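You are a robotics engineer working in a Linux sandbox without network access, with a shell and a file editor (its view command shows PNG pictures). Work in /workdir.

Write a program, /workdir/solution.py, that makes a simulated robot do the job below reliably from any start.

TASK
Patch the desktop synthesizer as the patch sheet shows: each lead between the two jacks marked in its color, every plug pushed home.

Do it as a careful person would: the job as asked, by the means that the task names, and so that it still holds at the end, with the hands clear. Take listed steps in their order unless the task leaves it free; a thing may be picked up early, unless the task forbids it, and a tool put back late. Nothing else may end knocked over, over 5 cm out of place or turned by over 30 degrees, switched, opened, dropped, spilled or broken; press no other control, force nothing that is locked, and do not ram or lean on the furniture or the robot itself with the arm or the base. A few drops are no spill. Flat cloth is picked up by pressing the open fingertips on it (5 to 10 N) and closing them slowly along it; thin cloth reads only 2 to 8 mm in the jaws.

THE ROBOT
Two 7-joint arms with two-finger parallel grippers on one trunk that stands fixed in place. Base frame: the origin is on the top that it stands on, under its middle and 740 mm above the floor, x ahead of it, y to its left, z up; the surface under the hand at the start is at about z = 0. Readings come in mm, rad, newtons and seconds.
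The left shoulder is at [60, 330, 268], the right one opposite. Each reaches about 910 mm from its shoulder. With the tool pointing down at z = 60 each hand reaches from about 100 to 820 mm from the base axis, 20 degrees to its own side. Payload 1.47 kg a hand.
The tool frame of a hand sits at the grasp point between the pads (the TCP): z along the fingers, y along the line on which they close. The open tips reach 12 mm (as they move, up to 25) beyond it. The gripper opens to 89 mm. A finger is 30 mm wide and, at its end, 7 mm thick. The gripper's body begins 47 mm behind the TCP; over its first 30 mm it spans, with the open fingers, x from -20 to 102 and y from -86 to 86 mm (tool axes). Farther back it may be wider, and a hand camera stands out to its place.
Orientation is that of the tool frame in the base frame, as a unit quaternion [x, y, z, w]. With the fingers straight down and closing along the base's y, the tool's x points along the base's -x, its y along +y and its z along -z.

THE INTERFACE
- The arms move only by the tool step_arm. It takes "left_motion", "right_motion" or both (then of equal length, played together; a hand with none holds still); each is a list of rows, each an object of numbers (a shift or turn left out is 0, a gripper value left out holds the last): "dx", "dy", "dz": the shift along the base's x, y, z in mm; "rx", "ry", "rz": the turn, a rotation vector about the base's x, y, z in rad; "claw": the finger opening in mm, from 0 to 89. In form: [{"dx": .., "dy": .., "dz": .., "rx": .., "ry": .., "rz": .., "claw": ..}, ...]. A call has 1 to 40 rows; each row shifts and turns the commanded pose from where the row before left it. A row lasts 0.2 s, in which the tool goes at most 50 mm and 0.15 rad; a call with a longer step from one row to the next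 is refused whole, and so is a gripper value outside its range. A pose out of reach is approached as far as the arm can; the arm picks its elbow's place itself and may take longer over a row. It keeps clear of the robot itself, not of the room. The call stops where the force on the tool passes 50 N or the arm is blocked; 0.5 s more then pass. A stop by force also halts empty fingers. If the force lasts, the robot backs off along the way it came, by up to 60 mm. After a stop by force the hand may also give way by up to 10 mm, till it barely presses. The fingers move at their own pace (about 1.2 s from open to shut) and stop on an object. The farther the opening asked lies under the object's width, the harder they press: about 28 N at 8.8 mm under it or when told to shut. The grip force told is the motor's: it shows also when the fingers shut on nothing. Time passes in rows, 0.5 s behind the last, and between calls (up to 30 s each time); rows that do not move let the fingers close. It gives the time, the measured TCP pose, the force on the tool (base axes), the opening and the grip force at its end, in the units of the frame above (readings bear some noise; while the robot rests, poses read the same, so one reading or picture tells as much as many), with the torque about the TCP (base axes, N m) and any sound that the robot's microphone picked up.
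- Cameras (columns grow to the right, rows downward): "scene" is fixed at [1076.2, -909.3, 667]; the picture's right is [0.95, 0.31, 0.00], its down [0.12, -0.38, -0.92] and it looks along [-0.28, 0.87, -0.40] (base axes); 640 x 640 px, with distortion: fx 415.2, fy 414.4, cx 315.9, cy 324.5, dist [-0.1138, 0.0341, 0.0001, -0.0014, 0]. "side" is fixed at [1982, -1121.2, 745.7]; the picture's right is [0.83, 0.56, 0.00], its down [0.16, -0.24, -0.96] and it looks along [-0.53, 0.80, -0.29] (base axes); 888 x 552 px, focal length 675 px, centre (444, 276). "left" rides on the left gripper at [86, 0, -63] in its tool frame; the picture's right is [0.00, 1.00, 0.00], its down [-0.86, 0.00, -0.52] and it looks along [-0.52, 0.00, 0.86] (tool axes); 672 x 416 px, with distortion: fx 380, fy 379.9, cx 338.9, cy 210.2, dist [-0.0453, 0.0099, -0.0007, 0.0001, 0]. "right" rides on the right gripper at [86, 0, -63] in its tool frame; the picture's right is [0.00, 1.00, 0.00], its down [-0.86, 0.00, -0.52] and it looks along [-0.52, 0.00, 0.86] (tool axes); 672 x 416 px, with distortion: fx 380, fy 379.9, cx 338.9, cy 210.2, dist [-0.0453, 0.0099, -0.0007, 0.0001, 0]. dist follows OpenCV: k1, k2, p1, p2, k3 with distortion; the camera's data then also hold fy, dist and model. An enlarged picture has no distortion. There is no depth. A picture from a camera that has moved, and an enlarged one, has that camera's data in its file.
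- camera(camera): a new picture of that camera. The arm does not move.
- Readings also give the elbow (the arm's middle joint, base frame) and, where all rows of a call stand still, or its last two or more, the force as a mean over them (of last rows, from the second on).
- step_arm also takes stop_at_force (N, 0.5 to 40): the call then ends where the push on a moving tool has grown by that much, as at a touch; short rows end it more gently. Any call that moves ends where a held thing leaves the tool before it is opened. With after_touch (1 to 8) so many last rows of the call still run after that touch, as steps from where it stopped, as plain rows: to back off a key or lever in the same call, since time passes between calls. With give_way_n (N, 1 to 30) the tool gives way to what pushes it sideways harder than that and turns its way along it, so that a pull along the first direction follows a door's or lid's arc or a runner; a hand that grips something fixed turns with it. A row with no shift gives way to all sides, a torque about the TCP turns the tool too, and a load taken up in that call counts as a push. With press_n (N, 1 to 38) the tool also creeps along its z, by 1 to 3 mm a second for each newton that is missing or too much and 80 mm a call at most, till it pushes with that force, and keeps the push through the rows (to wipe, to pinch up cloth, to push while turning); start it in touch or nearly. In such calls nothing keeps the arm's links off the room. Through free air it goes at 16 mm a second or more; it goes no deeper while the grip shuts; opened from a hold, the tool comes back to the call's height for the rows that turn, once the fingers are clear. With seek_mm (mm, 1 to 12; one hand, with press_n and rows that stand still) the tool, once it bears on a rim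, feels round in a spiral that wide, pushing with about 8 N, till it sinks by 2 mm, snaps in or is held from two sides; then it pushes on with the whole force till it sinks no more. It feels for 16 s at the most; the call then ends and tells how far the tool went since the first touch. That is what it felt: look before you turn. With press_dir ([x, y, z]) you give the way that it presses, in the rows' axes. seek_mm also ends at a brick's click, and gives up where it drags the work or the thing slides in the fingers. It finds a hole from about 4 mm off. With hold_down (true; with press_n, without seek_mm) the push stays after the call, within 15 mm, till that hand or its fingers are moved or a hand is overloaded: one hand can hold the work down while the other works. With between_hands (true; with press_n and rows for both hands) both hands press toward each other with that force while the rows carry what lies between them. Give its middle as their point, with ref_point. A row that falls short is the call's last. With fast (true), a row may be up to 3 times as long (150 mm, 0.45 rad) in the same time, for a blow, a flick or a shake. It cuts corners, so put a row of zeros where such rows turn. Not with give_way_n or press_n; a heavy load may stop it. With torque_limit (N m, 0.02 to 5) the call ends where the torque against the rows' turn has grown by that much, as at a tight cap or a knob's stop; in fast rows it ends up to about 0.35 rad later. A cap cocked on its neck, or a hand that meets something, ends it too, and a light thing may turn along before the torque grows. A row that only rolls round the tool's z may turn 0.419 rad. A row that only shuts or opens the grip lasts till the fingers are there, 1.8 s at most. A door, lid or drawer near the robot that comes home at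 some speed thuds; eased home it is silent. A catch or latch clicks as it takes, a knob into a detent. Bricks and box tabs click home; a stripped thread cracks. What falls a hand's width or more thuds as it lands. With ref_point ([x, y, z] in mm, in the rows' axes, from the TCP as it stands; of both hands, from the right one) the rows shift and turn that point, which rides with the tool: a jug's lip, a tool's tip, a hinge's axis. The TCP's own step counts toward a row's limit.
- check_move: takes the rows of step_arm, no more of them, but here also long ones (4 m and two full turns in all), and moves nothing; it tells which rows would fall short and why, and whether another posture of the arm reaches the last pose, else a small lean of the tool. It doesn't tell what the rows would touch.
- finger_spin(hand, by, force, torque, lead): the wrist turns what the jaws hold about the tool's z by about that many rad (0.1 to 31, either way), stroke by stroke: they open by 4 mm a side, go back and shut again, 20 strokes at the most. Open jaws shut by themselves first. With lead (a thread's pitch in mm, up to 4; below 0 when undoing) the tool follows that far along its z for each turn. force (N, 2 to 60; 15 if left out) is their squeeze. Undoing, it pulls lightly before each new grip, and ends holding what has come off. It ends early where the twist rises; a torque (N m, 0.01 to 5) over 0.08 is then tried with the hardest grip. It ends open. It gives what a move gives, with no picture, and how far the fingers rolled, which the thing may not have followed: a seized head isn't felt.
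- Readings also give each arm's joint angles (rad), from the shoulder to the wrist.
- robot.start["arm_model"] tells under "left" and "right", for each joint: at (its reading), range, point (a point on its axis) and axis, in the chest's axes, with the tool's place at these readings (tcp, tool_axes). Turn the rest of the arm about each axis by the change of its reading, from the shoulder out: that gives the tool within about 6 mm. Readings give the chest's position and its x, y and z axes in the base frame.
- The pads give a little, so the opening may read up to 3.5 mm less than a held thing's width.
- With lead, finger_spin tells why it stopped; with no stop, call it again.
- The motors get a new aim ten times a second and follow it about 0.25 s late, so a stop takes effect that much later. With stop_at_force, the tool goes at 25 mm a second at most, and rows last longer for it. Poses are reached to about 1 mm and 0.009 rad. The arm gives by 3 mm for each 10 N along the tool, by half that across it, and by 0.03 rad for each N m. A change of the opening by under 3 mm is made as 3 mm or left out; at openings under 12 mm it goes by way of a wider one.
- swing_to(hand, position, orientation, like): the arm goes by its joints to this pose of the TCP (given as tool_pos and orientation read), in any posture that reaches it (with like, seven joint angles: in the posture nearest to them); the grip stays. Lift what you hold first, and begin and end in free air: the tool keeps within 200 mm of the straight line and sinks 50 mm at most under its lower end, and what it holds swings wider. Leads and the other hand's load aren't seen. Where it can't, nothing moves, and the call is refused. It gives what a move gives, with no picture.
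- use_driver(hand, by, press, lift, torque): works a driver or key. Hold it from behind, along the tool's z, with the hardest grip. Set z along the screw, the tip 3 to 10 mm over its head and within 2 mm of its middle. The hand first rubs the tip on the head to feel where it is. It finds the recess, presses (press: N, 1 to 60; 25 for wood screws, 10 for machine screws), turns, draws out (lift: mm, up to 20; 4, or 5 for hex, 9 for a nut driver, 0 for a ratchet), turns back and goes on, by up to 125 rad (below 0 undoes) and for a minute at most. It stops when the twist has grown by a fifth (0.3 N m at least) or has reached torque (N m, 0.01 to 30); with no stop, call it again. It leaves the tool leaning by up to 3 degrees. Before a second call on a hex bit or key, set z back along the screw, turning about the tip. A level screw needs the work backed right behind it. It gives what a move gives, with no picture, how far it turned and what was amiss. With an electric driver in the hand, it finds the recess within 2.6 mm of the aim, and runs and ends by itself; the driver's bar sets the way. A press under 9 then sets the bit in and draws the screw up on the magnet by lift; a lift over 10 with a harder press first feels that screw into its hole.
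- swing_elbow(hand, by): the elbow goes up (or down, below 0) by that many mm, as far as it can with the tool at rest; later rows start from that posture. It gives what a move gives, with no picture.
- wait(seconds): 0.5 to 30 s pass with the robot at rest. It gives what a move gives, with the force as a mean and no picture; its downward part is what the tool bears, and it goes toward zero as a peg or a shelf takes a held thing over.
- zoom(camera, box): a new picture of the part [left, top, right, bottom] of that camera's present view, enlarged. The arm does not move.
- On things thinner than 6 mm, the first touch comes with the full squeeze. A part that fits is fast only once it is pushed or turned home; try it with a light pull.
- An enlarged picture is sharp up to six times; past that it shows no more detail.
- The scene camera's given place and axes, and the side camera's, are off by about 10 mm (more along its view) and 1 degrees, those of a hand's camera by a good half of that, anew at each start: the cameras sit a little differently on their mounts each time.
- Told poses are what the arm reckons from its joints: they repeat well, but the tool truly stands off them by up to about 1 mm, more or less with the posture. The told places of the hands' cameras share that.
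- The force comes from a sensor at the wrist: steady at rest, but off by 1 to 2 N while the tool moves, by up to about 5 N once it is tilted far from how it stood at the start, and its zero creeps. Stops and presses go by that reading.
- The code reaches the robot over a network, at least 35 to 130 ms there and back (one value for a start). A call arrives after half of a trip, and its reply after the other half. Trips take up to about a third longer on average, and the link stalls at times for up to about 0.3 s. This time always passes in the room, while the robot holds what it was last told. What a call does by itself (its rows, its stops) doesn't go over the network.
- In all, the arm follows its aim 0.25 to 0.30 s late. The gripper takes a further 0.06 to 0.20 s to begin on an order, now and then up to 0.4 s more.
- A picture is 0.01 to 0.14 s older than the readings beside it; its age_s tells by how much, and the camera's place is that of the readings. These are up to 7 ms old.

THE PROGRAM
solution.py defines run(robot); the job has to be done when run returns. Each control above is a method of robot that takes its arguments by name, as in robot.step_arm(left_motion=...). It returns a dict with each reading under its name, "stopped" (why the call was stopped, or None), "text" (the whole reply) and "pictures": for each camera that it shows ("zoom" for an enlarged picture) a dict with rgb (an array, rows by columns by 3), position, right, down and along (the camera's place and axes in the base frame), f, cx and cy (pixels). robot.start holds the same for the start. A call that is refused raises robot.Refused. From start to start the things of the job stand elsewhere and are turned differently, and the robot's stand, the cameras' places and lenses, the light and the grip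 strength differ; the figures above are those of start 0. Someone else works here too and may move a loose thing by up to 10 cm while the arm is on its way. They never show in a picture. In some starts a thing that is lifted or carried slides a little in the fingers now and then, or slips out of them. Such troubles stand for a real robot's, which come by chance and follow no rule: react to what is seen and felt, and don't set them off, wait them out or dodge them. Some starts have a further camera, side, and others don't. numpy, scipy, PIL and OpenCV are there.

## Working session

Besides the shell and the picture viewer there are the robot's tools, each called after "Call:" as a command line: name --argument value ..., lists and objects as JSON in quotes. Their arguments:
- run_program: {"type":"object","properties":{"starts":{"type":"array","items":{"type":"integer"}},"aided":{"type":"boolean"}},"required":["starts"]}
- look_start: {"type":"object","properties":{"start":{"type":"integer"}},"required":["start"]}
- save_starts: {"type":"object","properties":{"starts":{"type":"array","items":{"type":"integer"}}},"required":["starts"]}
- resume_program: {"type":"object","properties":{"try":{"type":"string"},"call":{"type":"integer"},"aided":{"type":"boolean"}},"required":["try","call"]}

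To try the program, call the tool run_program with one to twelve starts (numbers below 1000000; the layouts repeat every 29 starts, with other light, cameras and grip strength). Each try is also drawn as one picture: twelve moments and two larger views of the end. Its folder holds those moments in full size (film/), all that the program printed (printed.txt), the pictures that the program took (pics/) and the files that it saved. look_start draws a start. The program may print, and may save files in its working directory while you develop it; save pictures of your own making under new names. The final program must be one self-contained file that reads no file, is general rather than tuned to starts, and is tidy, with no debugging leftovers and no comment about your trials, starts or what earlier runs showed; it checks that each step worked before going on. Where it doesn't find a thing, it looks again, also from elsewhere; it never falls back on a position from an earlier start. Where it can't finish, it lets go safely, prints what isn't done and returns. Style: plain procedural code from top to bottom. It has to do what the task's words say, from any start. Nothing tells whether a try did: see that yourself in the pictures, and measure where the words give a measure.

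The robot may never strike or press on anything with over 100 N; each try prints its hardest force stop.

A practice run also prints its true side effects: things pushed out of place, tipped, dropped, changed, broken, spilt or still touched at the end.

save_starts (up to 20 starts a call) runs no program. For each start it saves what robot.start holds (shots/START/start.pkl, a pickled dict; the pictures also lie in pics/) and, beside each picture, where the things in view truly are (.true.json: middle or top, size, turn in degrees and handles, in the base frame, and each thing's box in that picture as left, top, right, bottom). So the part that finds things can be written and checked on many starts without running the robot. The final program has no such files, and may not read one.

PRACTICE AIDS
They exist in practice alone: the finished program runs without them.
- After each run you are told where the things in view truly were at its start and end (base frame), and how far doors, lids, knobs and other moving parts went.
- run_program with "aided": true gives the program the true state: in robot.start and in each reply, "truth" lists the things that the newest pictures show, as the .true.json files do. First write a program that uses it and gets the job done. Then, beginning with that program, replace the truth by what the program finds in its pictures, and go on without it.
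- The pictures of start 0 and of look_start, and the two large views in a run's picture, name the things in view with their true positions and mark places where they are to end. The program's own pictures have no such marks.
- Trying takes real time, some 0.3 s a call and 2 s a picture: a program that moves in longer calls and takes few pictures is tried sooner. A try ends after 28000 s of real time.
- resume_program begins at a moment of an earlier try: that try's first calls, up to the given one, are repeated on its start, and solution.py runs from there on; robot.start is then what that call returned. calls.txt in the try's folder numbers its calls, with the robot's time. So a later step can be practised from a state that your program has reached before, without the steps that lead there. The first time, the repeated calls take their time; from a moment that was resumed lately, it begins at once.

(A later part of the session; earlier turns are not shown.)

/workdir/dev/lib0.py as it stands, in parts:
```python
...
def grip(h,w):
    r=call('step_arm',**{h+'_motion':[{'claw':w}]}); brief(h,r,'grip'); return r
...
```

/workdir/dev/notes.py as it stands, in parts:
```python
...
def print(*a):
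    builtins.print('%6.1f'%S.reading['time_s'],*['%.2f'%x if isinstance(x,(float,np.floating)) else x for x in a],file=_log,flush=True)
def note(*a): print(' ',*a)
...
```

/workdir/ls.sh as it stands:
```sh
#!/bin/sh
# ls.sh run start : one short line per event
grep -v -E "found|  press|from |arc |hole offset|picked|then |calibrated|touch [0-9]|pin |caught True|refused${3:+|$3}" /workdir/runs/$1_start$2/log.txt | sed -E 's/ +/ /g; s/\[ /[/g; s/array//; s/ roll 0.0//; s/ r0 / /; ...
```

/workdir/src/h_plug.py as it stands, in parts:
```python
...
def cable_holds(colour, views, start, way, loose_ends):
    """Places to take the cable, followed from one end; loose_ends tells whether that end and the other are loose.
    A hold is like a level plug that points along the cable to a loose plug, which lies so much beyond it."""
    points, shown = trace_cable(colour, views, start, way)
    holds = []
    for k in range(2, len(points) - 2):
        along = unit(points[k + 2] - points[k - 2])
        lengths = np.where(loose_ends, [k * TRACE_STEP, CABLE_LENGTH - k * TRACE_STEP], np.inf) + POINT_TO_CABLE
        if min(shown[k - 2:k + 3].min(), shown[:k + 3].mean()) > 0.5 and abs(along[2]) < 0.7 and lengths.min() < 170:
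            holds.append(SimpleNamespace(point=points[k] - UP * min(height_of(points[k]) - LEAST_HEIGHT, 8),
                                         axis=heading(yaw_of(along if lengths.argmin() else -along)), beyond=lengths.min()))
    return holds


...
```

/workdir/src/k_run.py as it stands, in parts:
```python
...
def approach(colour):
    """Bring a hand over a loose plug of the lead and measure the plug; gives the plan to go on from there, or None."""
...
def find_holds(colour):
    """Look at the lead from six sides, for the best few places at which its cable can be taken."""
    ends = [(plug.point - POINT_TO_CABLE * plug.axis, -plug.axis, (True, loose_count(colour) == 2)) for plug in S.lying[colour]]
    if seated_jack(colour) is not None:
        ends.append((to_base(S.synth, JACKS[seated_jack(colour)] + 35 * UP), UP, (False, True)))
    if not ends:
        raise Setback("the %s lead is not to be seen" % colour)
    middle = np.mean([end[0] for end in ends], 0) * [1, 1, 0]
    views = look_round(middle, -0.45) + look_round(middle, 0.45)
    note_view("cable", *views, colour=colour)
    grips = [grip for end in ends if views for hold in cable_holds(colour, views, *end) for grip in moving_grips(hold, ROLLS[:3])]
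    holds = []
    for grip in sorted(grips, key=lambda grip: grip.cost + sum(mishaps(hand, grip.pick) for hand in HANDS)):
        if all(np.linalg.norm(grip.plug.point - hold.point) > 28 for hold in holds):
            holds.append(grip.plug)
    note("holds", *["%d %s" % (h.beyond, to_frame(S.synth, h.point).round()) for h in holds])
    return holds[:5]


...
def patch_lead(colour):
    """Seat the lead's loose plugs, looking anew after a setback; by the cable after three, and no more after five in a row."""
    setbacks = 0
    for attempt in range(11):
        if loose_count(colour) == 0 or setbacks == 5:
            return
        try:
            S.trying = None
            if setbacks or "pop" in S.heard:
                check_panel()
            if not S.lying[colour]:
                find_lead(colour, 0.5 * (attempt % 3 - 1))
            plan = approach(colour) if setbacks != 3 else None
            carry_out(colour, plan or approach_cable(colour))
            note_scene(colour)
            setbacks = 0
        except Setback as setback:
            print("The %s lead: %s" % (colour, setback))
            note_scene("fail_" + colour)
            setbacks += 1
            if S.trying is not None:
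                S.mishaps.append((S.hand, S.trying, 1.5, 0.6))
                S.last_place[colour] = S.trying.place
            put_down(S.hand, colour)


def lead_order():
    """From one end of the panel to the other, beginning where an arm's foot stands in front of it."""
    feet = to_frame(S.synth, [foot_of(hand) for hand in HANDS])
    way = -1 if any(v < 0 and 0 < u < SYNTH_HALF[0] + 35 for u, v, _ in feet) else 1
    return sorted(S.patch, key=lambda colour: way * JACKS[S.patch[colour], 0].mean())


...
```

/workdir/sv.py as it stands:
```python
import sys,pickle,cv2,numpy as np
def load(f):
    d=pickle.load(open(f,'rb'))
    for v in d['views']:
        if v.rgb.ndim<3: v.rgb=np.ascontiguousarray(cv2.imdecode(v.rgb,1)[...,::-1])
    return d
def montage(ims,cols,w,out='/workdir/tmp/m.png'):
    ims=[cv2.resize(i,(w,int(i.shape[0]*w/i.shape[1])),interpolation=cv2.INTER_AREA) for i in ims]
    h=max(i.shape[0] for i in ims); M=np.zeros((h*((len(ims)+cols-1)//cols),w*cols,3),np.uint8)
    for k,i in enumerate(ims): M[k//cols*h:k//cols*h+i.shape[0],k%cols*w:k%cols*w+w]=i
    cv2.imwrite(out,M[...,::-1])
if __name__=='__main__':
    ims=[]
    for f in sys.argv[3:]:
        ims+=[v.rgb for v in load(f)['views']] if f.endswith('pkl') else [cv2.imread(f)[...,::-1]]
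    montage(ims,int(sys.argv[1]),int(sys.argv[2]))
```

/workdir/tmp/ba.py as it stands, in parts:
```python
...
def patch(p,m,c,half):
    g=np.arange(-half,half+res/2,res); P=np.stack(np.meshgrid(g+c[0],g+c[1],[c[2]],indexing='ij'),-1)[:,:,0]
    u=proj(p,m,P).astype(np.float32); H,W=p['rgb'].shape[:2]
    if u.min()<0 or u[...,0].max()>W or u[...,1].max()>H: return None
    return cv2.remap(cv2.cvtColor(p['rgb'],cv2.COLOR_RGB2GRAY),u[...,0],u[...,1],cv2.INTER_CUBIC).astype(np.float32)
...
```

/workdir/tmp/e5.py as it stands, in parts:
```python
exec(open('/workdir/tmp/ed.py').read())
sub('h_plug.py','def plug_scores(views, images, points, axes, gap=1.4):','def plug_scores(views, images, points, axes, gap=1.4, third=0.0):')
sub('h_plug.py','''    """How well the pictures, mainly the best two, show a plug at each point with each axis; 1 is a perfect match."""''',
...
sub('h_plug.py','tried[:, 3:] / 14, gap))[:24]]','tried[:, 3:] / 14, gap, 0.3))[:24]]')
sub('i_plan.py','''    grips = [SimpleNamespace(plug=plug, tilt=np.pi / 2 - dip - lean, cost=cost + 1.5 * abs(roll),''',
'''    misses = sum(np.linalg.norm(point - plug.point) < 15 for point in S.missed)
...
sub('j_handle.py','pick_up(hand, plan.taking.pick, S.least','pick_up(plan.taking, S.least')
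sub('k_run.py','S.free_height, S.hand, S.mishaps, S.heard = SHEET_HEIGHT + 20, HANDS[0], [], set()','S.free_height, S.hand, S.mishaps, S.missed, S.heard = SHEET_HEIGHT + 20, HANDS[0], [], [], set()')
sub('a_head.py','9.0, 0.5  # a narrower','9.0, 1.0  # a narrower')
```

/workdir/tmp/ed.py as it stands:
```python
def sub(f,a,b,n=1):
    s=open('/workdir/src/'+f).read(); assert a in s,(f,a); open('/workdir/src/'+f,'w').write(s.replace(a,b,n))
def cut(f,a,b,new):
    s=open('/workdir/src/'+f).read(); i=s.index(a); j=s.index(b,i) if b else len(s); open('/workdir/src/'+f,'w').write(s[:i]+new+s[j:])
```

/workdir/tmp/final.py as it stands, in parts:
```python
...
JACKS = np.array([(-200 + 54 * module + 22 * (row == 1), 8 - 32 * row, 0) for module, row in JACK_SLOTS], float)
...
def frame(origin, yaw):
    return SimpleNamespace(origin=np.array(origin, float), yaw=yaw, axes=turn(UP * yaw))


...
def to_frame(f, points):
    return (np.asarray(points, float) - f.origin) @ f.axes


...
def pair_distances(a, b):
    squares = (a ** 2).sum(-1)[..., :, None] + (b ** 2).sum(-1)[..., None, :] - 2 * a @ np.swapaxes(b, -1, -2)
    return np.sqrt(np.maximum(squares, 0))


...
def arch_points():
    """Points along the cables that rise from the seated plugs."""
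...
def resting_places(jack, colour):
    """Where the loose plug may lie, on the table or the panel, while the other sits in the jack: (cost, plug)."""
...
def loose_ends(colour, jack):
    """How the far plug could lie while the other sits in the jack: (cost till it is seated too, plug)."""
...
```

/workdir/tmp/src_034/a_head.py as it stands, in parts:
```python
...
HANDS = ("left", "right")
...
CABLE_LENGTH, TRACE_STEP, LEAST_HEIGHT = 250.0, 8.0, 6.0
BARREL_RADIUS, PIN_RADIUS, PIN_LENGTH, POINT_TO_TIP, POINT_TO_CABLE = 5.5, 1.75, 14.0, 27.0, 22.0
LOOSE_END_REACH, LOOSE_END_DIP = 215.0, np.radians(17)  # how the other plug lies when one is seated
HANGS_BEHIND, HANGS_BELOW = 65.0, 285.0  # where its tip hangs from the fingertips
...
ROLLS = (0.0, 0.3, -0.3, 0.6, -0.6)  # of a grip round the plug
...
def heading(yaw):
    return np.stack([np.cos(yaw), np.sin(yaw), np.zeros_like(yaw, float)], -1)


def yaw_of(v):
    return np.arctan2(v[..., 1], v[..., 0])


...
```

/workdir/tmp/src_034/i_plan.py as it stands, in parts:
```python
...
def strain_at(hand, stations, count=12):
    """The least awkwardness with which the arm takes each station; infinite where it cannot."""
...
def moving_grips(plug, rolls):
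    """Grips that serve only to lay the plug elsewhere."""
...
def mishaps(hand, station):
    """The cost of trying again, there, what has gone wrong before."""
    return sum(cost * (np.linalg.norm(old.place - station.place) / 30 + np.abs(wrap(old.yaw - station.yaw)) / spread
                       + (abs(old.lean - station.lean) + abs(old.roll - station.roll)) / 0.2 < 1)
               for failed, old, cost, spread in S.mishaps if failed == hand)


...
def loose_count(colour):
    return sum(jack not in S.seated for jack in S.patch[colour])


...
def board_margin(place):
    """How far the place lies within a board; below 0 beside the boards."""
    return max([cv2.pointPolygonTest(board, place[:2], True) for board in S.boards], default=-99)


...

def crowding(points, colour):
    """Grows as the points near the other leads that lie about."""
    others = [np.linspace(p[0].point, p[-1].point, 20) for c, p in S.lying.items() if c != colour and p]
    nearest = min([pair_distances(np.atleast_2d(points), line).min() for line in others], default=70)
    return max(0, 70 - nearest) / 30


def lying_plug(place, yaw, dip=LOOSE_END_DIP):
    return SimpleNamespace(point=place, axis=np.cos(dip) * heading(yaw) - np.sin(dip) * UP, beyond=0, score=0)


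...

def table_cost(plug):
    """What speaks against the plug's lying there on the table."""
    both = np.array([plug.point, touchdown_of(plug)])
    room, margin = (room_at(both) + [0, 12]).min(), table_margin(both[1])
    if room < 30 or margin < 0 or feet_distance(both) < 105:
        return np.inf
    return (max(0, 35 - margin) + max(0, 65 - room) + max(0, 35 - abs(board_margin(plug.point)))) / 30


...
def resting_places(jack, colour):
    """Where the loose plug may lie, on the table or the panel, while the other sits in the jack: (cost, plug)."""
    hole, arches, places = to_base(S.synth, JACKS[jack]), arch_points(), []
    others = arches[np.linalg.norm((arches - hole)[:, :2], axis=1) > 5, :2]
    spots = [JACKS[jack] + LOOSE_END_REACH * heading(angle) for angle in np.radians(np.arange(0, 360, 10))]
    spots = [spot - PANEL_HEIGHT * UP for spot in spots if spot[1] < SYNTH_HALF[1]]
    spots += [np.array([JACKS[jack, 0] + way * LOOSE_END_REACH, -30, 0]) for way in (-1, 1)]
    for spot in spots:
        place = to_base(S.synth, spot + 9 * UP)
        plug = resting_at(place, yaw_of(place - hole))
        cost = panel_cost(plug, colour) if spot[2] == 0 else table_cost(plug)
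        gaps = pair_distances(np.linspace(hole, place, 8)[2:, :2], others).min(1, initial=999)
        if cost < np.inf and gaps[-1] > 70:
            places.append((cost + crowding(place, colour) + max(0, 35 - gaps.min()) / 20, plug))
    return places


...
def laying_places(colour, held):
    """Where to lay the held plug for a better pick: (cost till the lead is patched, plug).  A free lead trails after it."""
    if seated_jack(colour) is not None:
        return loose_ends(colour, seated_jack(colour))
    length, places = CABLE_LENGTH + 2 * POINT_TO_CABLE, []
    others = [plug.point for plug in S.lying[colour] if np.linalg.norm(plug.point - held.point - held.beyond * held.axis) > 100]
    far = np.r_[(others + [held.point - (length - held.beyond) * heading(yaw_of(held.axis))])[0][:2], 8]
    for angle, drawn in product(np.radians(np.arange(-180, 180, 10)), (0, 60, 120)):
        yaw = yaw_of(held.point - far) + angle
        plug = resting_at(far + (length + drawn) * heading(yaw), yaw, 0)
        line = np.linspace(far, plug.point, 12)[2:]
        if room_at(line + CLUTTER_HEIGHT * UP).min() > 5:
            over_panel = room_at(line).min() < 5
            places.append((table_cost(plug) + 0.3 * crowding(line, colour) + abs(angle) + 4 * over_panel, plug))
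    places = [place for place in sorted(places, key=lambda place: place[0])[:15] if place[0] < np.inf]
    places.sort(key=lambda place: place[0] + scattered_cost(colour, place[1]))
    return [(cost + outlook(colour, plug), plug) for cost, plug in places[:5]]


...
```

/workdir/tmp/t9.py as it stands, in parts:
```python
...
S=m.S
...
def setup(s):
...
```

```bash
cd /workdir && for s in 334 345; do grep -B11 "does not turn" runs/034_start$s/log.txt | cut -c1-130; done; awk '$1>2620 && $1<2730' runs/034_start345/log.txt | cut -c1-120 | head -60
```

```text
1203.5   arc [-2.5  0.5 22.4]  F [ 0.8 -0.   2.4] w11.2
1205.0   arc [-0.1 -0.7 22.4]  F [-0.   0.1  3.7] w11.2
1206.0   arc [ 1.4 -0.5 22.3]  F [0.  0.  4.1] w11.2
1206.0   caught True sunk 10.46
1210.2   sideways [-0.2 -0.1 -0.1]
1214.2   hole offset [-0.4 -0.2  0. ] 1
1220.2   touch 22.6  F [1.3 0.1 1.5] w11.2
1220.2   pin 1.96 [18.1  0.2 33.4]
1226.0   arc [-22.9   0.1  20.5]  F [-5.5 -1.6  0.8] w11.2
1227.4   arc [-22.3   0.4  21.5]  F [-11.5  -1.2   3.3] w11.2
1228.9   arc [-19.8   0.6  23.2]  F [-12.4  -1.2   5.5] w11.2
1230.1 The blue lead: the plug does not turn in the fingers
--
2533.4   plan yellow r j8 5.4 t55 r-17 yaw 20 H 470 rest [-203 -130  -41] -140
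2559.3   seen 0.95 [ 289.9 -252.3  -35.4] yaw -92 dip -2 off 0 
2559.3   plan yellow move right 6.58 roll 0.0 [array([311., 161.])]
2573.5   seen 0.92 [309.   39.9 -36.6] yaw 91 dip 0 off 5 
2573.5   then r j8 6.0 t65 r0 yaw 20 H 540 rest [-203 -130  -41] -140
2587.1   picked  F [ 0.2 -0.4  0.9] w11.2
2662.6   hole offset [0.6 0.8 0. ] 1
2668.8   touch 20.6  F [ 0.1 -0.2  1.3] w11.2
2668.8   pin 1.63 [15.5 -0.2 32.4]
2674.4   arc [-21.7   0.5  18.9]  F [-10.    1.8   6.2] w11.2
2675.9   arc [-19.3   0.4  21.1]  F [-13.8   0.3   8. ] w11.2
2677.2 The yellow lead: the plug does not turn in the fingers
1773.8   plan blue l j11 1.0 t55 r0 yaw -160 H 135 
1802.3   seen 0.93 [ -53.4 -176.2  -44. ] yaw -170 dip 12 off 7 
1802.3   plan blue l j11 2.3 t66 r0 yaw -140 H 135 
1808.0   then l j11 2.3 t66 r0 yaw -140 H 135 
1818.7   picked  F [0.1 1.3 0. ] w11.8
1835.6   hole offset [-0.  -0.8  0. ] 1
1841.5   touch 21.7  F [-0.2  1.1  0. ] w11.8
1841.5   pin 2.18 [19.  -0.3 32.3]
1847.2   arc [-24.2   0.7  19.6]  F [-4.9  0.1  1.2] w11.8
1848.7   arc [-23.7   0.8  20.3]  F [-10.1  -0.5   1.6] w11.8
1850.1   arc [-23.    0.5  21.2]  F [-13.5  -0.2   2.8] w11.0
1851.4 The blue lead: the plug does not turn in the fingers
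2631.7   hole offset [0.2 0.1 0. ] 1
2637.1   touch 24.7  F [ 0.5 -0.6  1.8] w11.0
2637.1   pin 1.73 [17.9 -0.2 35.7]
2642.8   arc [-19.7   0.2  24.5]  F [-1.  -0.7  4.8] w11.0
2644.2   arc [-15.6   0.3  24.3]  F [-0.1 -0.5  1.2] w11.0
2645.7   arc [-11.2   0.2  24.3]  F [-1.7 -0.2  4.3] w11.0
2645.7   caught False sunk 9.45
2649.1   hole offset [-0.1  0.4  0. ] 1
2654.6   touch 24.4  F [ 0.4 -0.5  1.7] w11.0
2654.6   pin 1.85 [17.7 -0.2 35.5]
2660.2   arc [-21.6   0.1  23.8]  F [ 0.6 -0.4  2.2] w11.0
2661.7   arc [-20.6   0.4  24. ]  F [-6.8 -3.6  5.2] w11.0
2663.2   arc [-13.8  -1.1  25. ]  F [-0.1 -0.4  0.8] w11.0
2664.6   arc [-9.6 -0.2 24.5]  F [ 0.  -0.6  0.9] w11.0
2666.1   arc [-5.3 -0.4 24.5]  F [-0.5 -0.5  1.3] w11.0
2667.5   arc [-0.8 -0.  24.5]  F [-0.3 -0.5  0.8] w11.0
2668.8   arc [ 1.4 -0.2 24.4]  F [-0.4 -0.6  0.9] w11.0
2668.8   caught True sunk 9.03
2672.8   sideways [-0.2  0.5  0.1]
2676.7   hole offset [-0.1  0.2  0. ] 1
2682.3   touch 24.7  F [ 0.6 -0.5  2.1] w11.0
2682.3   pin 1.77 [17.4 -0.4 35.9]
2687.9   arc [-20.3   0.7  24.5]  F [-5.2 -0.6  8.2] w11.0
2689.4   arc [-14.5   0.5  24.3]  F [-1.2 -0.5  4.4] w11.0
2690.8   arc [-10.6   0.6  24.3]  F [-0.  -0.4  1.1] w11.0
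2692.3   arc [-6.2  0.6 24.4]  F [-1.6 -0.2  4.6] w11.0
2693.8   arc [-2.8  0.7 24.4]  F [-0.  -0.4  1. ] w11.0
2695.2   arc [ 2.2  0.7 24.4]  F [-1.3 -0.7  4.4] w11.0
2695.2   caught True sunk 9.00
2699.2   sideways [0.  0.2 0.1]
2703.0   hole offset [-0.   0.2  0. ] 1
2708.5   touch 24.8  F [ 0.3 -0.3  2.5] w11.0
2708.5   pin 1.67 [17.2 -0.4 36.2]
2714.2   arc [-20.4   0.7  24. ]  F [-2.4 -1.2  3.2] w11.0
2715.6   arc [-16.6   0.6  24.5]  F [-0.3 -0.4  1.3] w11.0
2717.1   arc [-12.4   0.9  24.3]  F [-0.1 -0.4  1.3] w11.0
2718.5   arc [-7.7  0.4 24.3]  F [-1.1 -0.7  3.6] w11.0
2720.0   arc [-3.9  0.6 24.6]  F [-1.8 -0.7  4.9] w11.0
2721.4   arc [-0.3  0.9 24.6]  F [ 0.  -0.6  1.1] w11.0
2722.5   arc [ 2.1  0.9 24.6]  F [-1.4 -0.2  4. ] w11.0
2722.5   caught True sunk 8.80
2726.5   sideways [0.  0.2 0. ]
2727.8 The pink lead: the pin did not find the jack
2727.8   == fail_pink 5 real 4442 cpu 300
```

```bash
cd /workdir && cat > tmp/tl.py <<'E'
import re,glob,sys,numpy as np,collections
rows=[]
for f in sorted(glob.glob('runs/03[1-9]_start*/log.txt')):
    cur=None;pl=None
    for l in open(f):
        w=l.replace('[',' ').replace(']',' ').split()
        if len(w)<2: continue
        if w[1]=='then' and w[2] in 'lr': pl=int(w[5][1:]); n=0
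        if w[1]=='pin' and pl is not None and w[3]!='None':
            x,y,z=map(float,w[3:6]); cur=[pl,np.degrees(np.arctan2(x+11,z-22)),n,'miss']; rows.append(cur); n+=1
        if w[1]=='from' and cur: cur[3]='ok'
        if 'does not turn' in l: cur[3]='jam'
for lo,hi in((0,40),(40,50),(50,55),(55,60),(60,63),(63,66),(66,69),(69,90)):
    print(lo,hi,'first',dict(collections.Counter(r[3] for r in rows if lo<=r[1]<hi and r[2]==0)),'later',dict(collections.Counter(r[3] for r in rows if lo<=r[1]<hi and r[2]>0)))
for lo,hi in((0,50),(50,60),(60,70)):
    R=[r for r in rows if lo<=r[0]<hi and r[2]==0]; print('planned',lo,hi,len(R),np.percentile([r[1]-r[0] for r in R],[5,50,95]).round(),dict(collections.Counter(r[3] for r in R)))
E
python3 tmp/tl.py; grep -h "lead: " runs/034_start*/log.txt | sed -E 's/.*lead: //; s/(red|orange|yellow|green|blue|pink|purple|white)/C/; s/\(.*//' | cut -c1-60 | sort | uniq -c | sort -rn
```

```text
0 40 first {'ok': 3} later {'ok': 16, 'miss': 3}
40 50 first {'ok': 47, 'miss': 5} later {'ok': 2, 'miss': 2}
50 55 first {'ok': 181, 'miss': 6, 'jam': 1} later {'miss': 4, 'ok': 11}
55 60 first {'ok': 76, 'miss': 9} later {'miss': 5, 'ok': 4}
60 63 first {'ok': 20, 'miss': 2} later {'ok': 1}
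63 66 first {'miss': 2, 'ok': 9} later {'miss': 4}
66 69 first {'ok': 4, 'miss': 1, 'jam': 1} later {'miss': 3, 'jam': 2, 'ok': 1}
69 90 first {'miss': 3, 'jam': 1} later {'ok': 2, 'miss': 6}
planned 0 50 14 [-1.  3.  6.] {'ok': 14}
planned 50 60 300 [-8. -2.  4.] {'ok': 279, 'miss': 20, 'jam': 1}
planned 60 70 57 [-13.  -5.   5.] {'ok': 47, 'miss': 8, 'jam': 2}
     12 no way to take the C lead
     10 the fingers got no good hold of the plug 
      7 the C plug is not where it was
      4 the fingers have no good hold of the plug 
      3 the plug does not turn in the fingers
      2 the pin did not find the jack
      1 the plug lies too flat in the fingers
      1 the plug did not go home
      1 the hand was stopped: stopped in row 2 
      1 the arm did not get there
```

```bash
cd /workdir && for s in 325 328 334 346 338; do echo "== $s"; ./ls.sh 034 $s 'rock|sideways' | awk '/== white 2|== blue|== red/{exit} {print}' | head -34; done
```

```text
== 325
177 white move right 8.18 [([270., 136])]
214 seen 0.91 [272 75 -34] yaw 91 dip -2 off 4 
254 == white 0
254 white r j15 5 t55 yaw 80 H 345 rest [-132 -130 -41] -160
264 seen 0.85 [271 135 -41] yaw 91 dip 5 off 1 
370 == white 1
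370 white r j18 2 t55 yaw 20 H 150 
389 seen 0.83 [-74 -146 -40] yaw 159 dip -9 off 60 
389 white move left 4.69 [([-132., -130])]
442 == white 1
442 white r j18 2 t55 yaw 20 H 150 
461 seen 0.86 [-128 -132 -38] yaw 176 dip 13 off 5 
== 328
229 white r j15 6 t65 yaw 60 H 345 rest [-132 -130 -41] -160
260 seen 0.91 [281 46 -35] yaw 87 dip 0 off 0 
260 white move right 6.84 [([284., 107])]
311 == white 0
311 white r j15 5 t55 yaw 60 H 345 rest [-132 -130 -41] -160
327 seen 0.91 [284 106 -42] yaw 87 dip 8 off 0 
436 == white 1
436 white r j18 2 t55 yaw 20 H 150 
447 seen 0.89 [-127 -150 -40] yaw -179 dip 12 off 21 
447 white l j18 2 t55 r16 yaw 160 H 150 
== 334
178 white r j15 6 t66 yaw 60 H 345 rest [-116 -164 -41] -150
212 seen 0.83 [273 40 -35] yaw 87 dip -2 off 3 
212 white move right 7.35 [([324., 36])]
260 == white 0
260 white r j15 5 t66 yaw 60 H 345 rest [-116 -164 -41] -150
274 seen 0.92 [323 37 -34] yaw 78 dip -3 off 1 
284 touched at [-0 -0 8]
287 ! the fingers got no good hold of the plug (0 mm)
287 == fail_white 0
357 white move right 7.13 [([338., 99])]
382 seen 0.91 [323 37 -35] yaw 78 dip 0 off 2 
396 touched at [0 -0 11 ]
400 ! the fingers got no good hold of the plug (0 mm)
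400 == fail_white 0
469 white move right 7.17 [([337., 97])]
492 seen 0.92 [323 37 -35 ] yaw 78 dip 0 off 2 
492 white move right 7.21 [([338., 97])]
519 touched at [0 0 10 ]
523 ! the fingers got no good hold of the plug (0 mm)
523 == fail_white 0
620 holds 40 [268 -201 -44] 40 [315 -1 -38] 70 [310 -30 -44] 72 [277 -173 -44] 102 [302 -61 -44] 104 [282 -145 -34] 134 
620 cable white 40.00 move right 8.88 [([278., 107])]
650 touched at [0 0 5]
677 == white 0
713 white r j15 4 t54 yaw 60 H 345 rest [-116 -164 -41] -150
726 seen 0.83 [277 106 -42] yaw 86 dip 8 off 3 
834 == white 1
834 white r j18 2 t55 r16 yaw 20 H 150 
848 seen 0.95 [-117 -178 -40] yaw -162 dip 13 off 14 
848 white l j18 2 t55 yaw 160 H 150 
== 346
172 white r j15 7 t66 yaw 60 H 345 rest [-132 -130 -41] -160
209 seen 0.91 [284 51 -34] yaw 88 dip -4 off 2 
209 white move right 7.83 [([286., 112])]
273 == white 0
273 white r j15 5 t55 yaw 60 H 345 rest [-132 -130 -41] -160
299 seen 0.91 [286 110 -42] yaw 88 dip 10 off 2 
404 == white 1
404 white r j18 2 t55 yaw 20 H 150 
426 seen 0.92 [-83 -150 -40] yaw 161 dip -6 off 53 
426 white move left 4.56 [([-132., -130])]
481 == white 1
481 white r j18 2 t55 yaw 20 H 150 
501 seen 0.90 [-129 -132 -39] yaw 177 dip 15 off 4 
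== 338
209 red r j1 1 t54 yaw 160 H 345 rest [-14 -164 -41] -30
274 seen 0.92 [-328 77 -37 ] yaw 93 dip -1 off 2 
274 red r j1 1 t55 yaw 160 H 345 rest [-14 -164 -41] -30
287 touched at [0 -0 0]
```

```bash
cd /workdir && cat tmp/t9.py tmp/ed.py; cat > tmp/e40.py <<'E'
exec(open('/workdir/tmp/ed.py').read())
sub('k_run.py','''key=lambda colour: way * JACKS[S.patch[colour], 0].mean())''','''key=lambda colour: min(way * JACKS[S.patch[colour], 0]))''')
sub('k_run.py','''by the cable after three, and no more after five in a row."""''','''by the cable after each two, and no more after five in a row."""''')
sub('k_run.py','''plan = approach(colour) if setbacks != 3 else None''','''plan = None if setbacks in (2, 4) else approach(colour)''')
sub('i_plan.py','''def crowding(points, colour):
    """Grows as the points near the other leads that lie about."""
    others = [np.linspace(p[0].point, p[-1].point, 20) for c, p in S.lying.items() if c != colour and p]
    nearest = min([pair_distances(np.atleast_2d(points), line).min() for line in others], default=70)
    return max(0, 70 - nearest) / 30
''','''def other_leads(colour):
    """Points along each other lead that lies about; one with an unseen plug is taken to lie straight."""
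    return [np.linspace(plugs[0].point, plugs[-1].point - (loose_count(other) - len(plugs)) * LEAD_LENGTH * plugs[0].axis * [1, 1, 0], 20)
            for other, plugs in S.lying.items() if other != colour and plugs]


def crowding(points, colour):
    """Grows as the points near the other leads, and fast as the last one nears their plugs, which leave a finger no room."""
    lines = np.array(other_leads(colour) + [np.full((20, 3), 9999.0)])
    gaps = pair_distances(np.atleast_2d(points), lines)
    return max(0, 70 - gaps.min()) / (30 if len(gaps[0]) == 1 else 100) + max(0, 48 - gaps[:, -1, [0, -1]].min()) / 3
''')
E
echo
```

```text
import sys,os; sys.path.insert(0,'/workdir')
import pickle,time,glob,numpy as np,cv2,json
import solution as m
from types import SimpleNamespace as NS
np.set_printoptions(precision=1,suppress=True,linewidth=170)
S=m.S
exec('\n'.join(l for l in open('/workdir/dev/notes.py').read().split('def note_held')[0].split('def describe')[1:]).join(['def describe','']),m.__dict__)
L=pickle.load(open('/workdir/tmp/layouts.pkl','rb'))
RL=pickle.load(open('/workdir/tmp/layouts_real.pkl','rb'))
import copy
def setup(s):
    d=copy.deepcopy(RL.get(s) or L[s])
    m.get_ready(NS(start=pickle.load(open(f'/workdir/shots/{s}/start.pkl','rb'))))
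    S.synth,S.sheet,S.patch=d['synth'],d['sheet'],d['patch']; S.free_height=190; S.lying=d['lying']
    for c,p in S.lying.items():
        if len(p)==1: p.append(NS(point=p[0].point-294*p[0].axis,axis=-p[0].axis))
    def lane(c,a,b,w):
        A,B=S.lying[a],S.lying[b]
        S.lying[c]=[NS(point=p.point+w*(min(B,key=lambda o:np.linalg.norm(o.point-p.point)).point-p.point),axis=p.axis) for p in A]
    if s not in RL: lane('pink','yellow','blue',.5); lane('white','yellow','blue',-.5); lane('purple','red','green',-1)
    for P in S.lying.values():
        for p in P: p.beyond=0
    m.map_table()
    S.laid_at={c:[] for c in S.patch}
    S.reading=dict(S.reading)
    for h in m.HANDS: S.reading[h+'_joint angles']=m.PARKED
def play(N=8):
    for c in m.lead_order()[:N]:
        for k in range(4):
            if not m.loose_count(c): break
            t=time.time(); p=m.choose_plan(c,S.lying[c])
            print(c[:3] if k==0 else '|',p and m.describe(p).replace('array','').replace('  ',' '),'%.0fs'%(time.time()-t),end='\n' if p is None or k==3 or p.jack is not None and m.loose_count(c)==1 else ' ')
            if p is None: break
            S.reading[p.taking.hand+'_joint angles']=p.posture; S.reading[m.other_hand(p.taking.hand)+'_joint angles']=m.PARKED
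            if p.jack is None: S.lying[c]=p.laid; S.laid_at[c].append(p.laid[0].point); continue
            S.seated[p.jack]=c
            S.lying[c]=p.laid
        for j in S.patch[c]: S.seated[j]=c
        S.lying[c]=[]
if __name__=='__main__':
  for s in map(int,sys.argv[1:]):
    setup(s); print('start',s,'feet',np.array([m.to_frame(S.synth,m.foot_of(h)) for h in m.HANDS])[:,:2].ravel().round())
    play(int(os.environ.get('N',8)))
def sub(f,a,b,n=1):
    s=open('/workdir/src/'+f).read(); assert a in s,(f,a); open('/workdir/src/'+f,'w').write(s.replace(a,b,n))
def cut(f,a,b,new):
    s=open('/workdir/src/'+f).read(); i=s.index(a); j=s.index(b,i) if b else len(s); open('/workdir/src/'+f,'w').write(s[:i]+new+s[j:])
```

```bash
cd /workdir && cat > tmp/e40.py <<'E'
exec(open('/workdir/tmp/ed.py').read())
sub('k_run.py','''key=lambda colour: way * JACKS[S.patch[colour], 0].mean())''','''key=lambda colour: min(way * JACKS[S.patch[colour], 0]))''')
sub('k_run.py','''looking anew after a setback; by the cable after three, and no more after five in a row."""''','''looking anew after a setback; by the cable after each two, and no more after five in a row."""''')
sub('k_run.py','''plan = approach(colour) if setbacks != 3 else None''','''plan = None if setbacks in (2, 4) else approach(colour)''')
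cut('i_plan.py','def crowding(','def lying_plug','''def lead_line(colour):
    """Points from one loose plug of the lead to the other; with one of them unseen, it is taken to lie straight."""
    plugs = S.lying[colour]
    unseen = loose_count(colour) > len(plugs)
    return np.linspace(plugs[0].point, plugs[-1].point - unseen * LEAD_LENGTH * heading(yaw_of(plugs[0].axis)), 20)


def lead_distance(points, colour, part=slice(None)):
    """How near the points come to that part of the other leads that lie about."""
    return min([pair_distances(np.atleast_2d(points), lead_line(other)[part]).min()
                for other, plugs in S.lying.items() if plugs and other != colour], default=999)


def crowding(points, colour):
    return max(0, 70 - lead_distance(points, colour)) / 30


''')
sub('i_plan.py','''def table_cost(plug):
    """What speaks against the plug's lying there on the table."""''','''def table_cost(plug, colour):
    """What speaks against the plug's lying there on the table; most of all another plug, which leaves no room for a finger."""''')
sub('i_plan.py','''    return (max(0, 35 - margin) + max(0, 65 - room) + max(0, 35 - abs(board_margin(plug.point)))) / 30''','''    return (max(0, 35 - margin) + max(0, 65 - room) + max(0, 35 - abs(board_margin(plug.point)))
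            + 10 * max(0, 48 - lead_distance(plug.point, colour, [0, -1]))) / 30''')
sub('i_plan.py','else table_cost(plug)','else table_cost(plug, colour)')
sub('i_plan.py','(table_cost(plug) + 0.3','(table_cost(plug, colour) + 0.3')
sub('i_plan.py','''    length, places = CABLE_LENGTH + 2 * POINT_TO_CABLE, []
''','')
sub('i_plan.py','''    far = np.r_[(others + [held.point - (length - held.beyond) * heading(yaw_of(held.axis))])[0][:2], 8]
''','''    far = np.r_[(others + [held.point - (LEAD_LENGTH - held.beyond) * heading(yaw_of(held.axis))])[0][:2], 8]
    places = []
''')
sub('i_plan.py','far + (length + drawn)','far + (LEAD_LENGTH + drawn)')
sub('a_head.py','''LOOSE_END_REACH, LOOSE_END_DIP''','''LEAD_LENGTH = CABLE_LENGTH + 2 * POINT_TO_CABLE
LOOSE_END_REACH, LOOSE_END_DIP''')
# holds by reach
cut('k_run.py','    grips = [grip for end in ends if views','    note("holds"','''    grips = [grip for end in ends if views for hold in cable_holds(colour, views, *end) for grip in moving_grips(hold, ROLLS)]
    costs = np.min([strain_at(hand, [grip.pick for grip in grips], 8) + [grip.cost + mishaps(hand, grip.pick) for grip in grips]
                    for hand in HANDS], 0) if grips else np.zeros(0)
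    holds = []
    for k in np.argsort(costs)[:np.isfinite(costs).sum()]:
        if all(np.linalg.norm(grips[k].plug.point - hold.point) > 22 for hold in holds):
            holds.append(grips[k].plug)
''')
sub('k_run.py','for the best few places at which its cable can be taken','for the best few places at which a hand can take its cable')
sub('h_plug.py','lengths.min() < 170','lengths.min() < 195')
E
python3 tmp/e40.py && ./b.sh dev/truth.py && (python3 tmp/t9.py 6 26 > tmp/oa.txt & python3 tmp/t9.py 9 15 > tmp/ob.txt; wait; cat tmp/oa.txt tmp/ob.txt)
```

```text
start 6 feet [-503. -193.  157. -176.]
whi move right 7.79 roll 0.0 [([269., 140.])] 10s | r j15 5.9 t55 r0 yaw 80 H 345 rest [-132 -130 -41] -160 0s | r j18 2.2 t55 r0 yaw 20 H 150  0s
blu r j11 4.9 t55 r0 yaw 60 H 345 rest [-148 -132 -41] -150 6s | l j17 2.6 t55 r0 yaw 100 H 204  0s
pin r j14 4.2 t54 r0 yaw 80 H 470 rest [ -73 -162 -41] -140 7s | l j9 0.8 t55 r0 yaw -120 H 135  0s
pur r j13 5.0 t55 r0 yaw 20 H 345 rest [ -38 -178 -41] -120 8s | l j12 0.7 t55 r0 yaw -100 H 215  0s
gre r j7 4.9 t54 r0 yaw 60 H 345 rest [-278 -164 -32] -150 6s | r j10 1.7 t55 r0 yaw 160 H 225  0s
yel r j8 5.3 t55 r-16 yaw 20 H 470 rest [-203 -130 -41] -140 9s | r j3 1.1 t55 r0 yaw -160 H 135  0s
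ora r j4 4.8 t66 r0 yaw -60 H 345 rest [-348  18 -32] 160 11s | r j5 1.4 t55 r0 yaw 160 H 224  0s
red r j2 1.9 t55 r0 yaw 20 H 345 rest [-284 -157 -32] -130 11s | r j1 0.4 t55 r0 yaw -140 H 135  0s
start 26 feet [-493. -149.  166. -176.]
whi r j15 7.4 t66 r0 yaw 80 H 345 rest [-132 -130 -41] -160 9s | r j18 2.1 t55 r0 yaw 20 H 150  0s
blu r j11 5.2 t55 r0 yaw 60 H 345 rest [-148 -132 -41] -150 6s | l j17 2.4 t55 r0 yaw 80 H 204  0s
pin r j14 4.7 t55 r0 yaw 80 H 470 rest [ -73 -162 -41] -140 6s | l j9 0.8 t55 r0 yaw -120 H 135  0s
pur r j13 5.4 t55 r0 yaw 20 H 345 rest [ -68 -157 -41] -130 6s | l j12 0.7 t55 r0 yaw -100 H 215  0s
gre r j7 4.9 t55 r0 yaw 60 H 345 rest [-294 -130 -32] -160 5s | r j10 1.4 t55 r0 yaw 160 H 225  0s
yel r j8 5.9 t66 r0 yaw 20 H 540 rest [-203 -130 -41] -140 5s | r j3 1.0 t55 r0 yaw -160 H 135  0s
ora r j4 3.5 t55 r0 yaw -80 H 345 rest [-332  51 -32] 150 9s | r j5 1.3 t55 r0 yaw 160 H 224  0s
red r j2 2.0 t55 r0 yaw 20 H 345 rest [-311 -130 -32] -140 8s | r j1 0.4 t55 r0 yaw -140 H 135  0s
start 9 feet [-511. -170.  148. -200.]
whi move right 6.75 roll 0.0 [([284., 108.])] 10s | r j15 5.1 t55 r0 yaw 60 H 345 rest [-132 -130 -41] -160 0s | r j18 2.1 t55 r0 yaw 20 H 150  0s
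blu r j17 3.9 t54 r0 yaw 80 H 345 rest [ -41 -194 -41] -140 6s | l j11 0.9 t55 r0 yaw -140 H 135  0s
pin r j14 5.0 t66 r0 yaw 80 H 470 rest [ -73 -162 -41] -140 6s | l j9 0.7 t55 r0 yaw -120 H 135  0s
pur r j13 3.9 t54 r0 yaw 20 H 345 rest [ -38 -178 -41] -120 8s | l j12 0.7 t55 r0 yaw -100 H 215  0s
gre r j10 4.3 t55 r0 yaw 20 H 345 rest [-149 -130 -41] -140 6s | l j7 1.2 t55 r0 yaw -120 H 135  0s
yel move right 6.27 roll 0.0 [([319., 166.])] 10s | r j8 4.8 t55 r0 yaw 20 H 540 rest [-203 -130 -41] -140 0s | r j3 1.2 t55 r0 yaw -160 H 135  0s
ora r j5 3.8 t55 r0 yaw 20 H 345 rest [-230 -157 -41] -130 10s | r j4 0.9 t55 r0 yaw -140 H 172  0s
red r j2 1.8 t55 r0 yaw 20 H 345 rest [-311 -130 -33] -140 10s | r j1 0.4 t55 r0 yaw -140 H 135  0s
start 15 feet [-517. -173.  142. -202.]
whi r j15 7.0 t66 r0 yaw 60 H 345 rest [-116 -164 -41] -150 11s | r j18 2.0 t55 r16 yaw 20 H 150  1s
blu r j17 4.0 t55 r0 yaw 80 H 345 rest [ -62 -164 -41] -150 6s | l j11 0.9 t55 r0 yaw -140 H 135  0s
pin r j14 4.1 t55 r0 yaw 80 H 470 rest [ -73 -162 -41] -140 7s | l j9 0.7 t55 r0 yaw -120 H 135  0s
pur r j13 3.9 t55 r0 yaw 20 H 345 rest [ -38 -178 -41] -120 8s | l j12 0.7 t55 r0 yaw -100 H 215  0s
gre r j10 4.2 t55 r0 yaw 20 H 345 rest [ -92 -178 -41] -120 7s | l j7 0.6 t55 r0 yaw -100 H 135  0s
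yel r j8 6.3 t66 r0 yaw 20 H 540 rest [-203 -130 -41] -140 11s | r j3 1.3 t55 r0 yaw -160 H 135  0s
ora r j5 3.9 t55 r0 yaw 20 H 345 rest [-230 -157 -41] -130 9s | r j4 0.9 t55 r0 yaw -140 H 172  0s
red r j2 1.8 t55 r0 yaw 20 H 345 rest [-311 -130 -32] -140 10s | r j1 0.4 t55 r0 yaw -140 H 135  0s
```

```bash
cd /workdir && cat > tmp/t10.py <<'E'
from t9 import *
for s in map(int,sys.argv[1:]):
  for done,c in((['white','blue','pink'],'purple'),(['white','blue','purple'],'pink'),(['white','blue'],'purple'),(['white','blue'],'pink'),(['white'],'pink'),(['white','pink'],'blue')):
    setup(s)
    for k in done:
        for j in S.patch[k]: S.seated[j]=k
        S.lying[k]=[]
    print(s,done,c)
    for j in S.patch[c]:
        R=m.resting_places(j,c); E=m.loose_ends(c,j)
        print('  ',j,' '.join('%s %.1f/%.1f'%(m.to_frame(S.synth,p.point)[:2].round().astype(int).tolist(),r[0],k) for r,(k,p) in zip(R,E) if k<6))
E
cd tmp && python3 t10.py 26; cd ..
```

```text
26 ['white', 'blue', 'pink'] purple
   12 [-186, -130] 1.2/3.3
   13 [282, 45] 2.4/4.9 [-95, -130] 1.9/2.6 [-68, -157] 1.9/2.4 [-38, -178] 2.0/2.4 [-145, -30] 0.8/2.7
26 ['white', 'blue', 'purple'] pink
   9 [-240, -130] 1.1/3.1 [-224, -164] 0.9/3.0
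   14 [307, -24] 2.9/5.3 [304, 13] 3.5/5.4 [-94, -132] 1.5/2.3 [-73, -162] 1.1/1.5 [-46, -189] 1.6/2.0 [-123, -30] 2.2/3.4
26 ['white', 'blue'] purple
   12 [-186, -130] 0.5/2.6
   13 [285, 8] 3.4/5.5 [282, 45] 2.4/4.3 [-95, -130] 1.4/1.9 [-68, -157] 1.3/1.5 [-38, -178] 1.5/1.7 [-145, -30] 0.8/2.1
26 ['white', 'blue'] pink
   9 [-240, -130] 2.1/3.9 [-224, -164] 1.5/3.2
   14 [307, -24] 2.9/5.3 [304, 13] 3.5/5.4 [-94, -132] 0.8/1.6 [-73, -162] 1.1/1.5 [-46, -189] 1.6/2.0 [-123, -30] 2.2/3.4
26 ['white'] pink
   9 [-240, -130] 2.1/3.9 [-224, -164] 1.5/3.2
   14 [307, -24] 2.9/5.3 [304, 13] 3.5/5.4 [-94, -132] 0.6/1.4 [-73, -162] 1.1/1.5 [-46, -189] 1.6/2.0 [-123, -30] 0.8/2.1
26 ['white', 'pink'] blue
   11 [-148, -132] 2.2/5.1
   17 [339, -56] 2.5/5.7 [336, -19] 2.4/4.8 [326, 18] 2.0/4.1 [-78, -130] 1.2/2.8 [-62, -164] 0.6/1.9 [-41, -194] 1.0/3.1
```

```bash
cd /workdir && cat > tmp/lo.py <<'E'
from common import *
import collections
PATCH=dict(red=[1,2],yellow=[3,8],orange=[4,5],green=[7,10],pink=[9,14],blue=[11,17],purple=[12,13],white=[15,18])
COL={j:c for c,J in PATCH.items() for j in J}
S.synth=m.frame([0,0,0],0)
rows=collections.defaultdict(list)
for f in sorted(glob.glob('runs/03[14-9]_start*/log.txt')):
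    S.seated={}; last=None; pend=None
    for l in open(f):
        w=l.replace('[',' ').replace(']',' ').split()
        if len(w)<3: continue
        if w[1]=='then':
            last=None
            if w[2] in 'lr': last=(int(w[3][1:]),[int(x) for x in w[w.index('rest')+1:][:3]] if 'rest' in w else None,int(w[8]))
        if w[1]=='==' and w[2] in PATCH and last and int(w[3])>len(S.seated):
            j,rest,yaw=last
            if rest:
                A=m.arch_points(); line=np.linspace(m.JACKS[j],rest,22)[1:,:2]
                near=m.pair_distances(A[:,:2],line).min(1)
                pend=(j,rest,A[near<15,2].max(initial=0),yaw)
            S.seated[j]=COL[j]; last=None
        elif pend and (w[1]=='seen' or 'not where' in l):
            off=int(w[w.index('off')+1]) if w[1]=='seen' else 120
            rows[(COL[pend[0]],pend[0],int(round(pend[1][0]/60)*60),int(round(pend[1][1]/100)*100),int(pend[2]/20)*20)].append(off); pend=None
for k in sorted(rows,key=lambda k:(k[4],k)): print(k,rows[k])
E
python3 tmp/lo.py
```

```text
('blue', 11, -120, -100, 0) [15]
('blue', 17, -60, -200, 0) [17, 15, 27, 15, 12, 37, 14, 12, 13, 14, 19, 16, 13, 14, 12, 17, 15, 15, 10]
('blue', 17, -60, -100, 0) [22]
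('blue', 17, 300, 0, 0) [21, 14]
('blue', 17, 300, 100, 0) [16]
('green', 7, -300, -200, 0) [9, 6, 42]
('green', 7, -300, -100, 0) [59]
('green', 7, 120, 0, 0) [20]
('green', 10, -120, -200, 0) [6, 10, 90, 5, 14, 11, 10, 12, 6, 15]
('green', 10, -120, -100, 0) [11]
('green', 10, 180, -100, 0) [16, 11, 13]
('orange', 4, -360, 0, 0) [29, 63]
('orange', 4, -360, 100, 0) [66, 104]
('orange', 4, 60, -200, 0) [11]
('orange', 4, 60, 0, 0) [46, 48, 34, 47, 44]
('orange', 5, -240, -200, 0) [41, 25, 8]
('orange', 5, -180, -200, 0) [13, 9]
('orange', 5, 0, -200, 0) [13]
('orange', 5, 60, -200, 0) [0, 16]
('orange', 5, 60, -100, 0) [15]
('pink', 14, -120, -100, 0) [18, 16]
('pink', 14, -60, -200, 0) [13, 14, 20, 12, 20, 10, 20, 18, 15]
('pink', 14, 300, -100, 0) [31, 23]
('pink', 14, 300, 0, 0) [7, 20]
('purple', 12, -180, -200, 0) [13, 7, 58, 9, 8, 30, 9, 7]
('purple', 12, -180, -100, 0) [62]
('purple', 12, -120, -200, 0) [14]
('purple', 12, 180, -200, 0) [120]
('purple', 13, -60, -200, 0) [11, 62]
('purple', 13, 0, -200, 0) [49]
('red', 1, 0, -200, 0) [11, 15, 13, 11, 12, 14, 15, 7, 12, 13, 11, 11, 14, 27]
('red', 1, 0, -100, 0) [13]
('red', 2, -360, -100, 0) [19, 19, 19]
('red', 2, -300, -200, 0) [16]
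('red', 2, -300, -100, 0) [17, 17]
('white', 15, -120, -200, 0) [55, 53, 14]
('white', 15, -120, -100, 0) [53, 60, 21, 53]
('white', 15, 300, -100, 0) [54]
('white', 15, 300, 0, 0) [24, 52]
('white', 18, 300, -200, 0) [14, 15, 99, 16, 19, 19]
('white', 18, 360, -100, 0) [14, 14, 14]
('yellow', 3, -300, -200, 0) [13]
('yellow', 8, -180, -200, 0) [12]
('yellow', 8, 120, -200, 0) [9, 10, 13, 11, 9, 11]
('yellow', 8, 120, -100, 0) [17, 15, 14, 13, 11, 53]
('green', 10, -120, -100, 20) [18]
('pink', 14, -60, -200, 60) [65]
('white', 18, 60, -200, 60) [63]
('yellow', 8, -180, -100, 60) [48, 15, 46, 21, 33, 45]
('purple', 13, 180, -200, 80) [9, 10]
('green', 10, -120, -200, 100) [8]
('pink', 14, -60, -200, 100) [120]
('purple', 13, -60, -200, 100) [14, 11, 19, 31, 8]
('white', 18, 60, -200, 100) [59, 57]
('orange', 5, -240, -200, 120) [120]
('orange', 5, -240, -100, 120) [13, 25]
('pink', 14, -60, -200, 120) [120, 82, 120, 120, 120, 120, 120]
('purple', 13, -60, -200, 120) [87, 87]
('white', 15, 300, 0, 120) [36]
('yellow', 3, 0, -200, 140) [27]
('yellow', 3, 120, 0, 140) [33]
```

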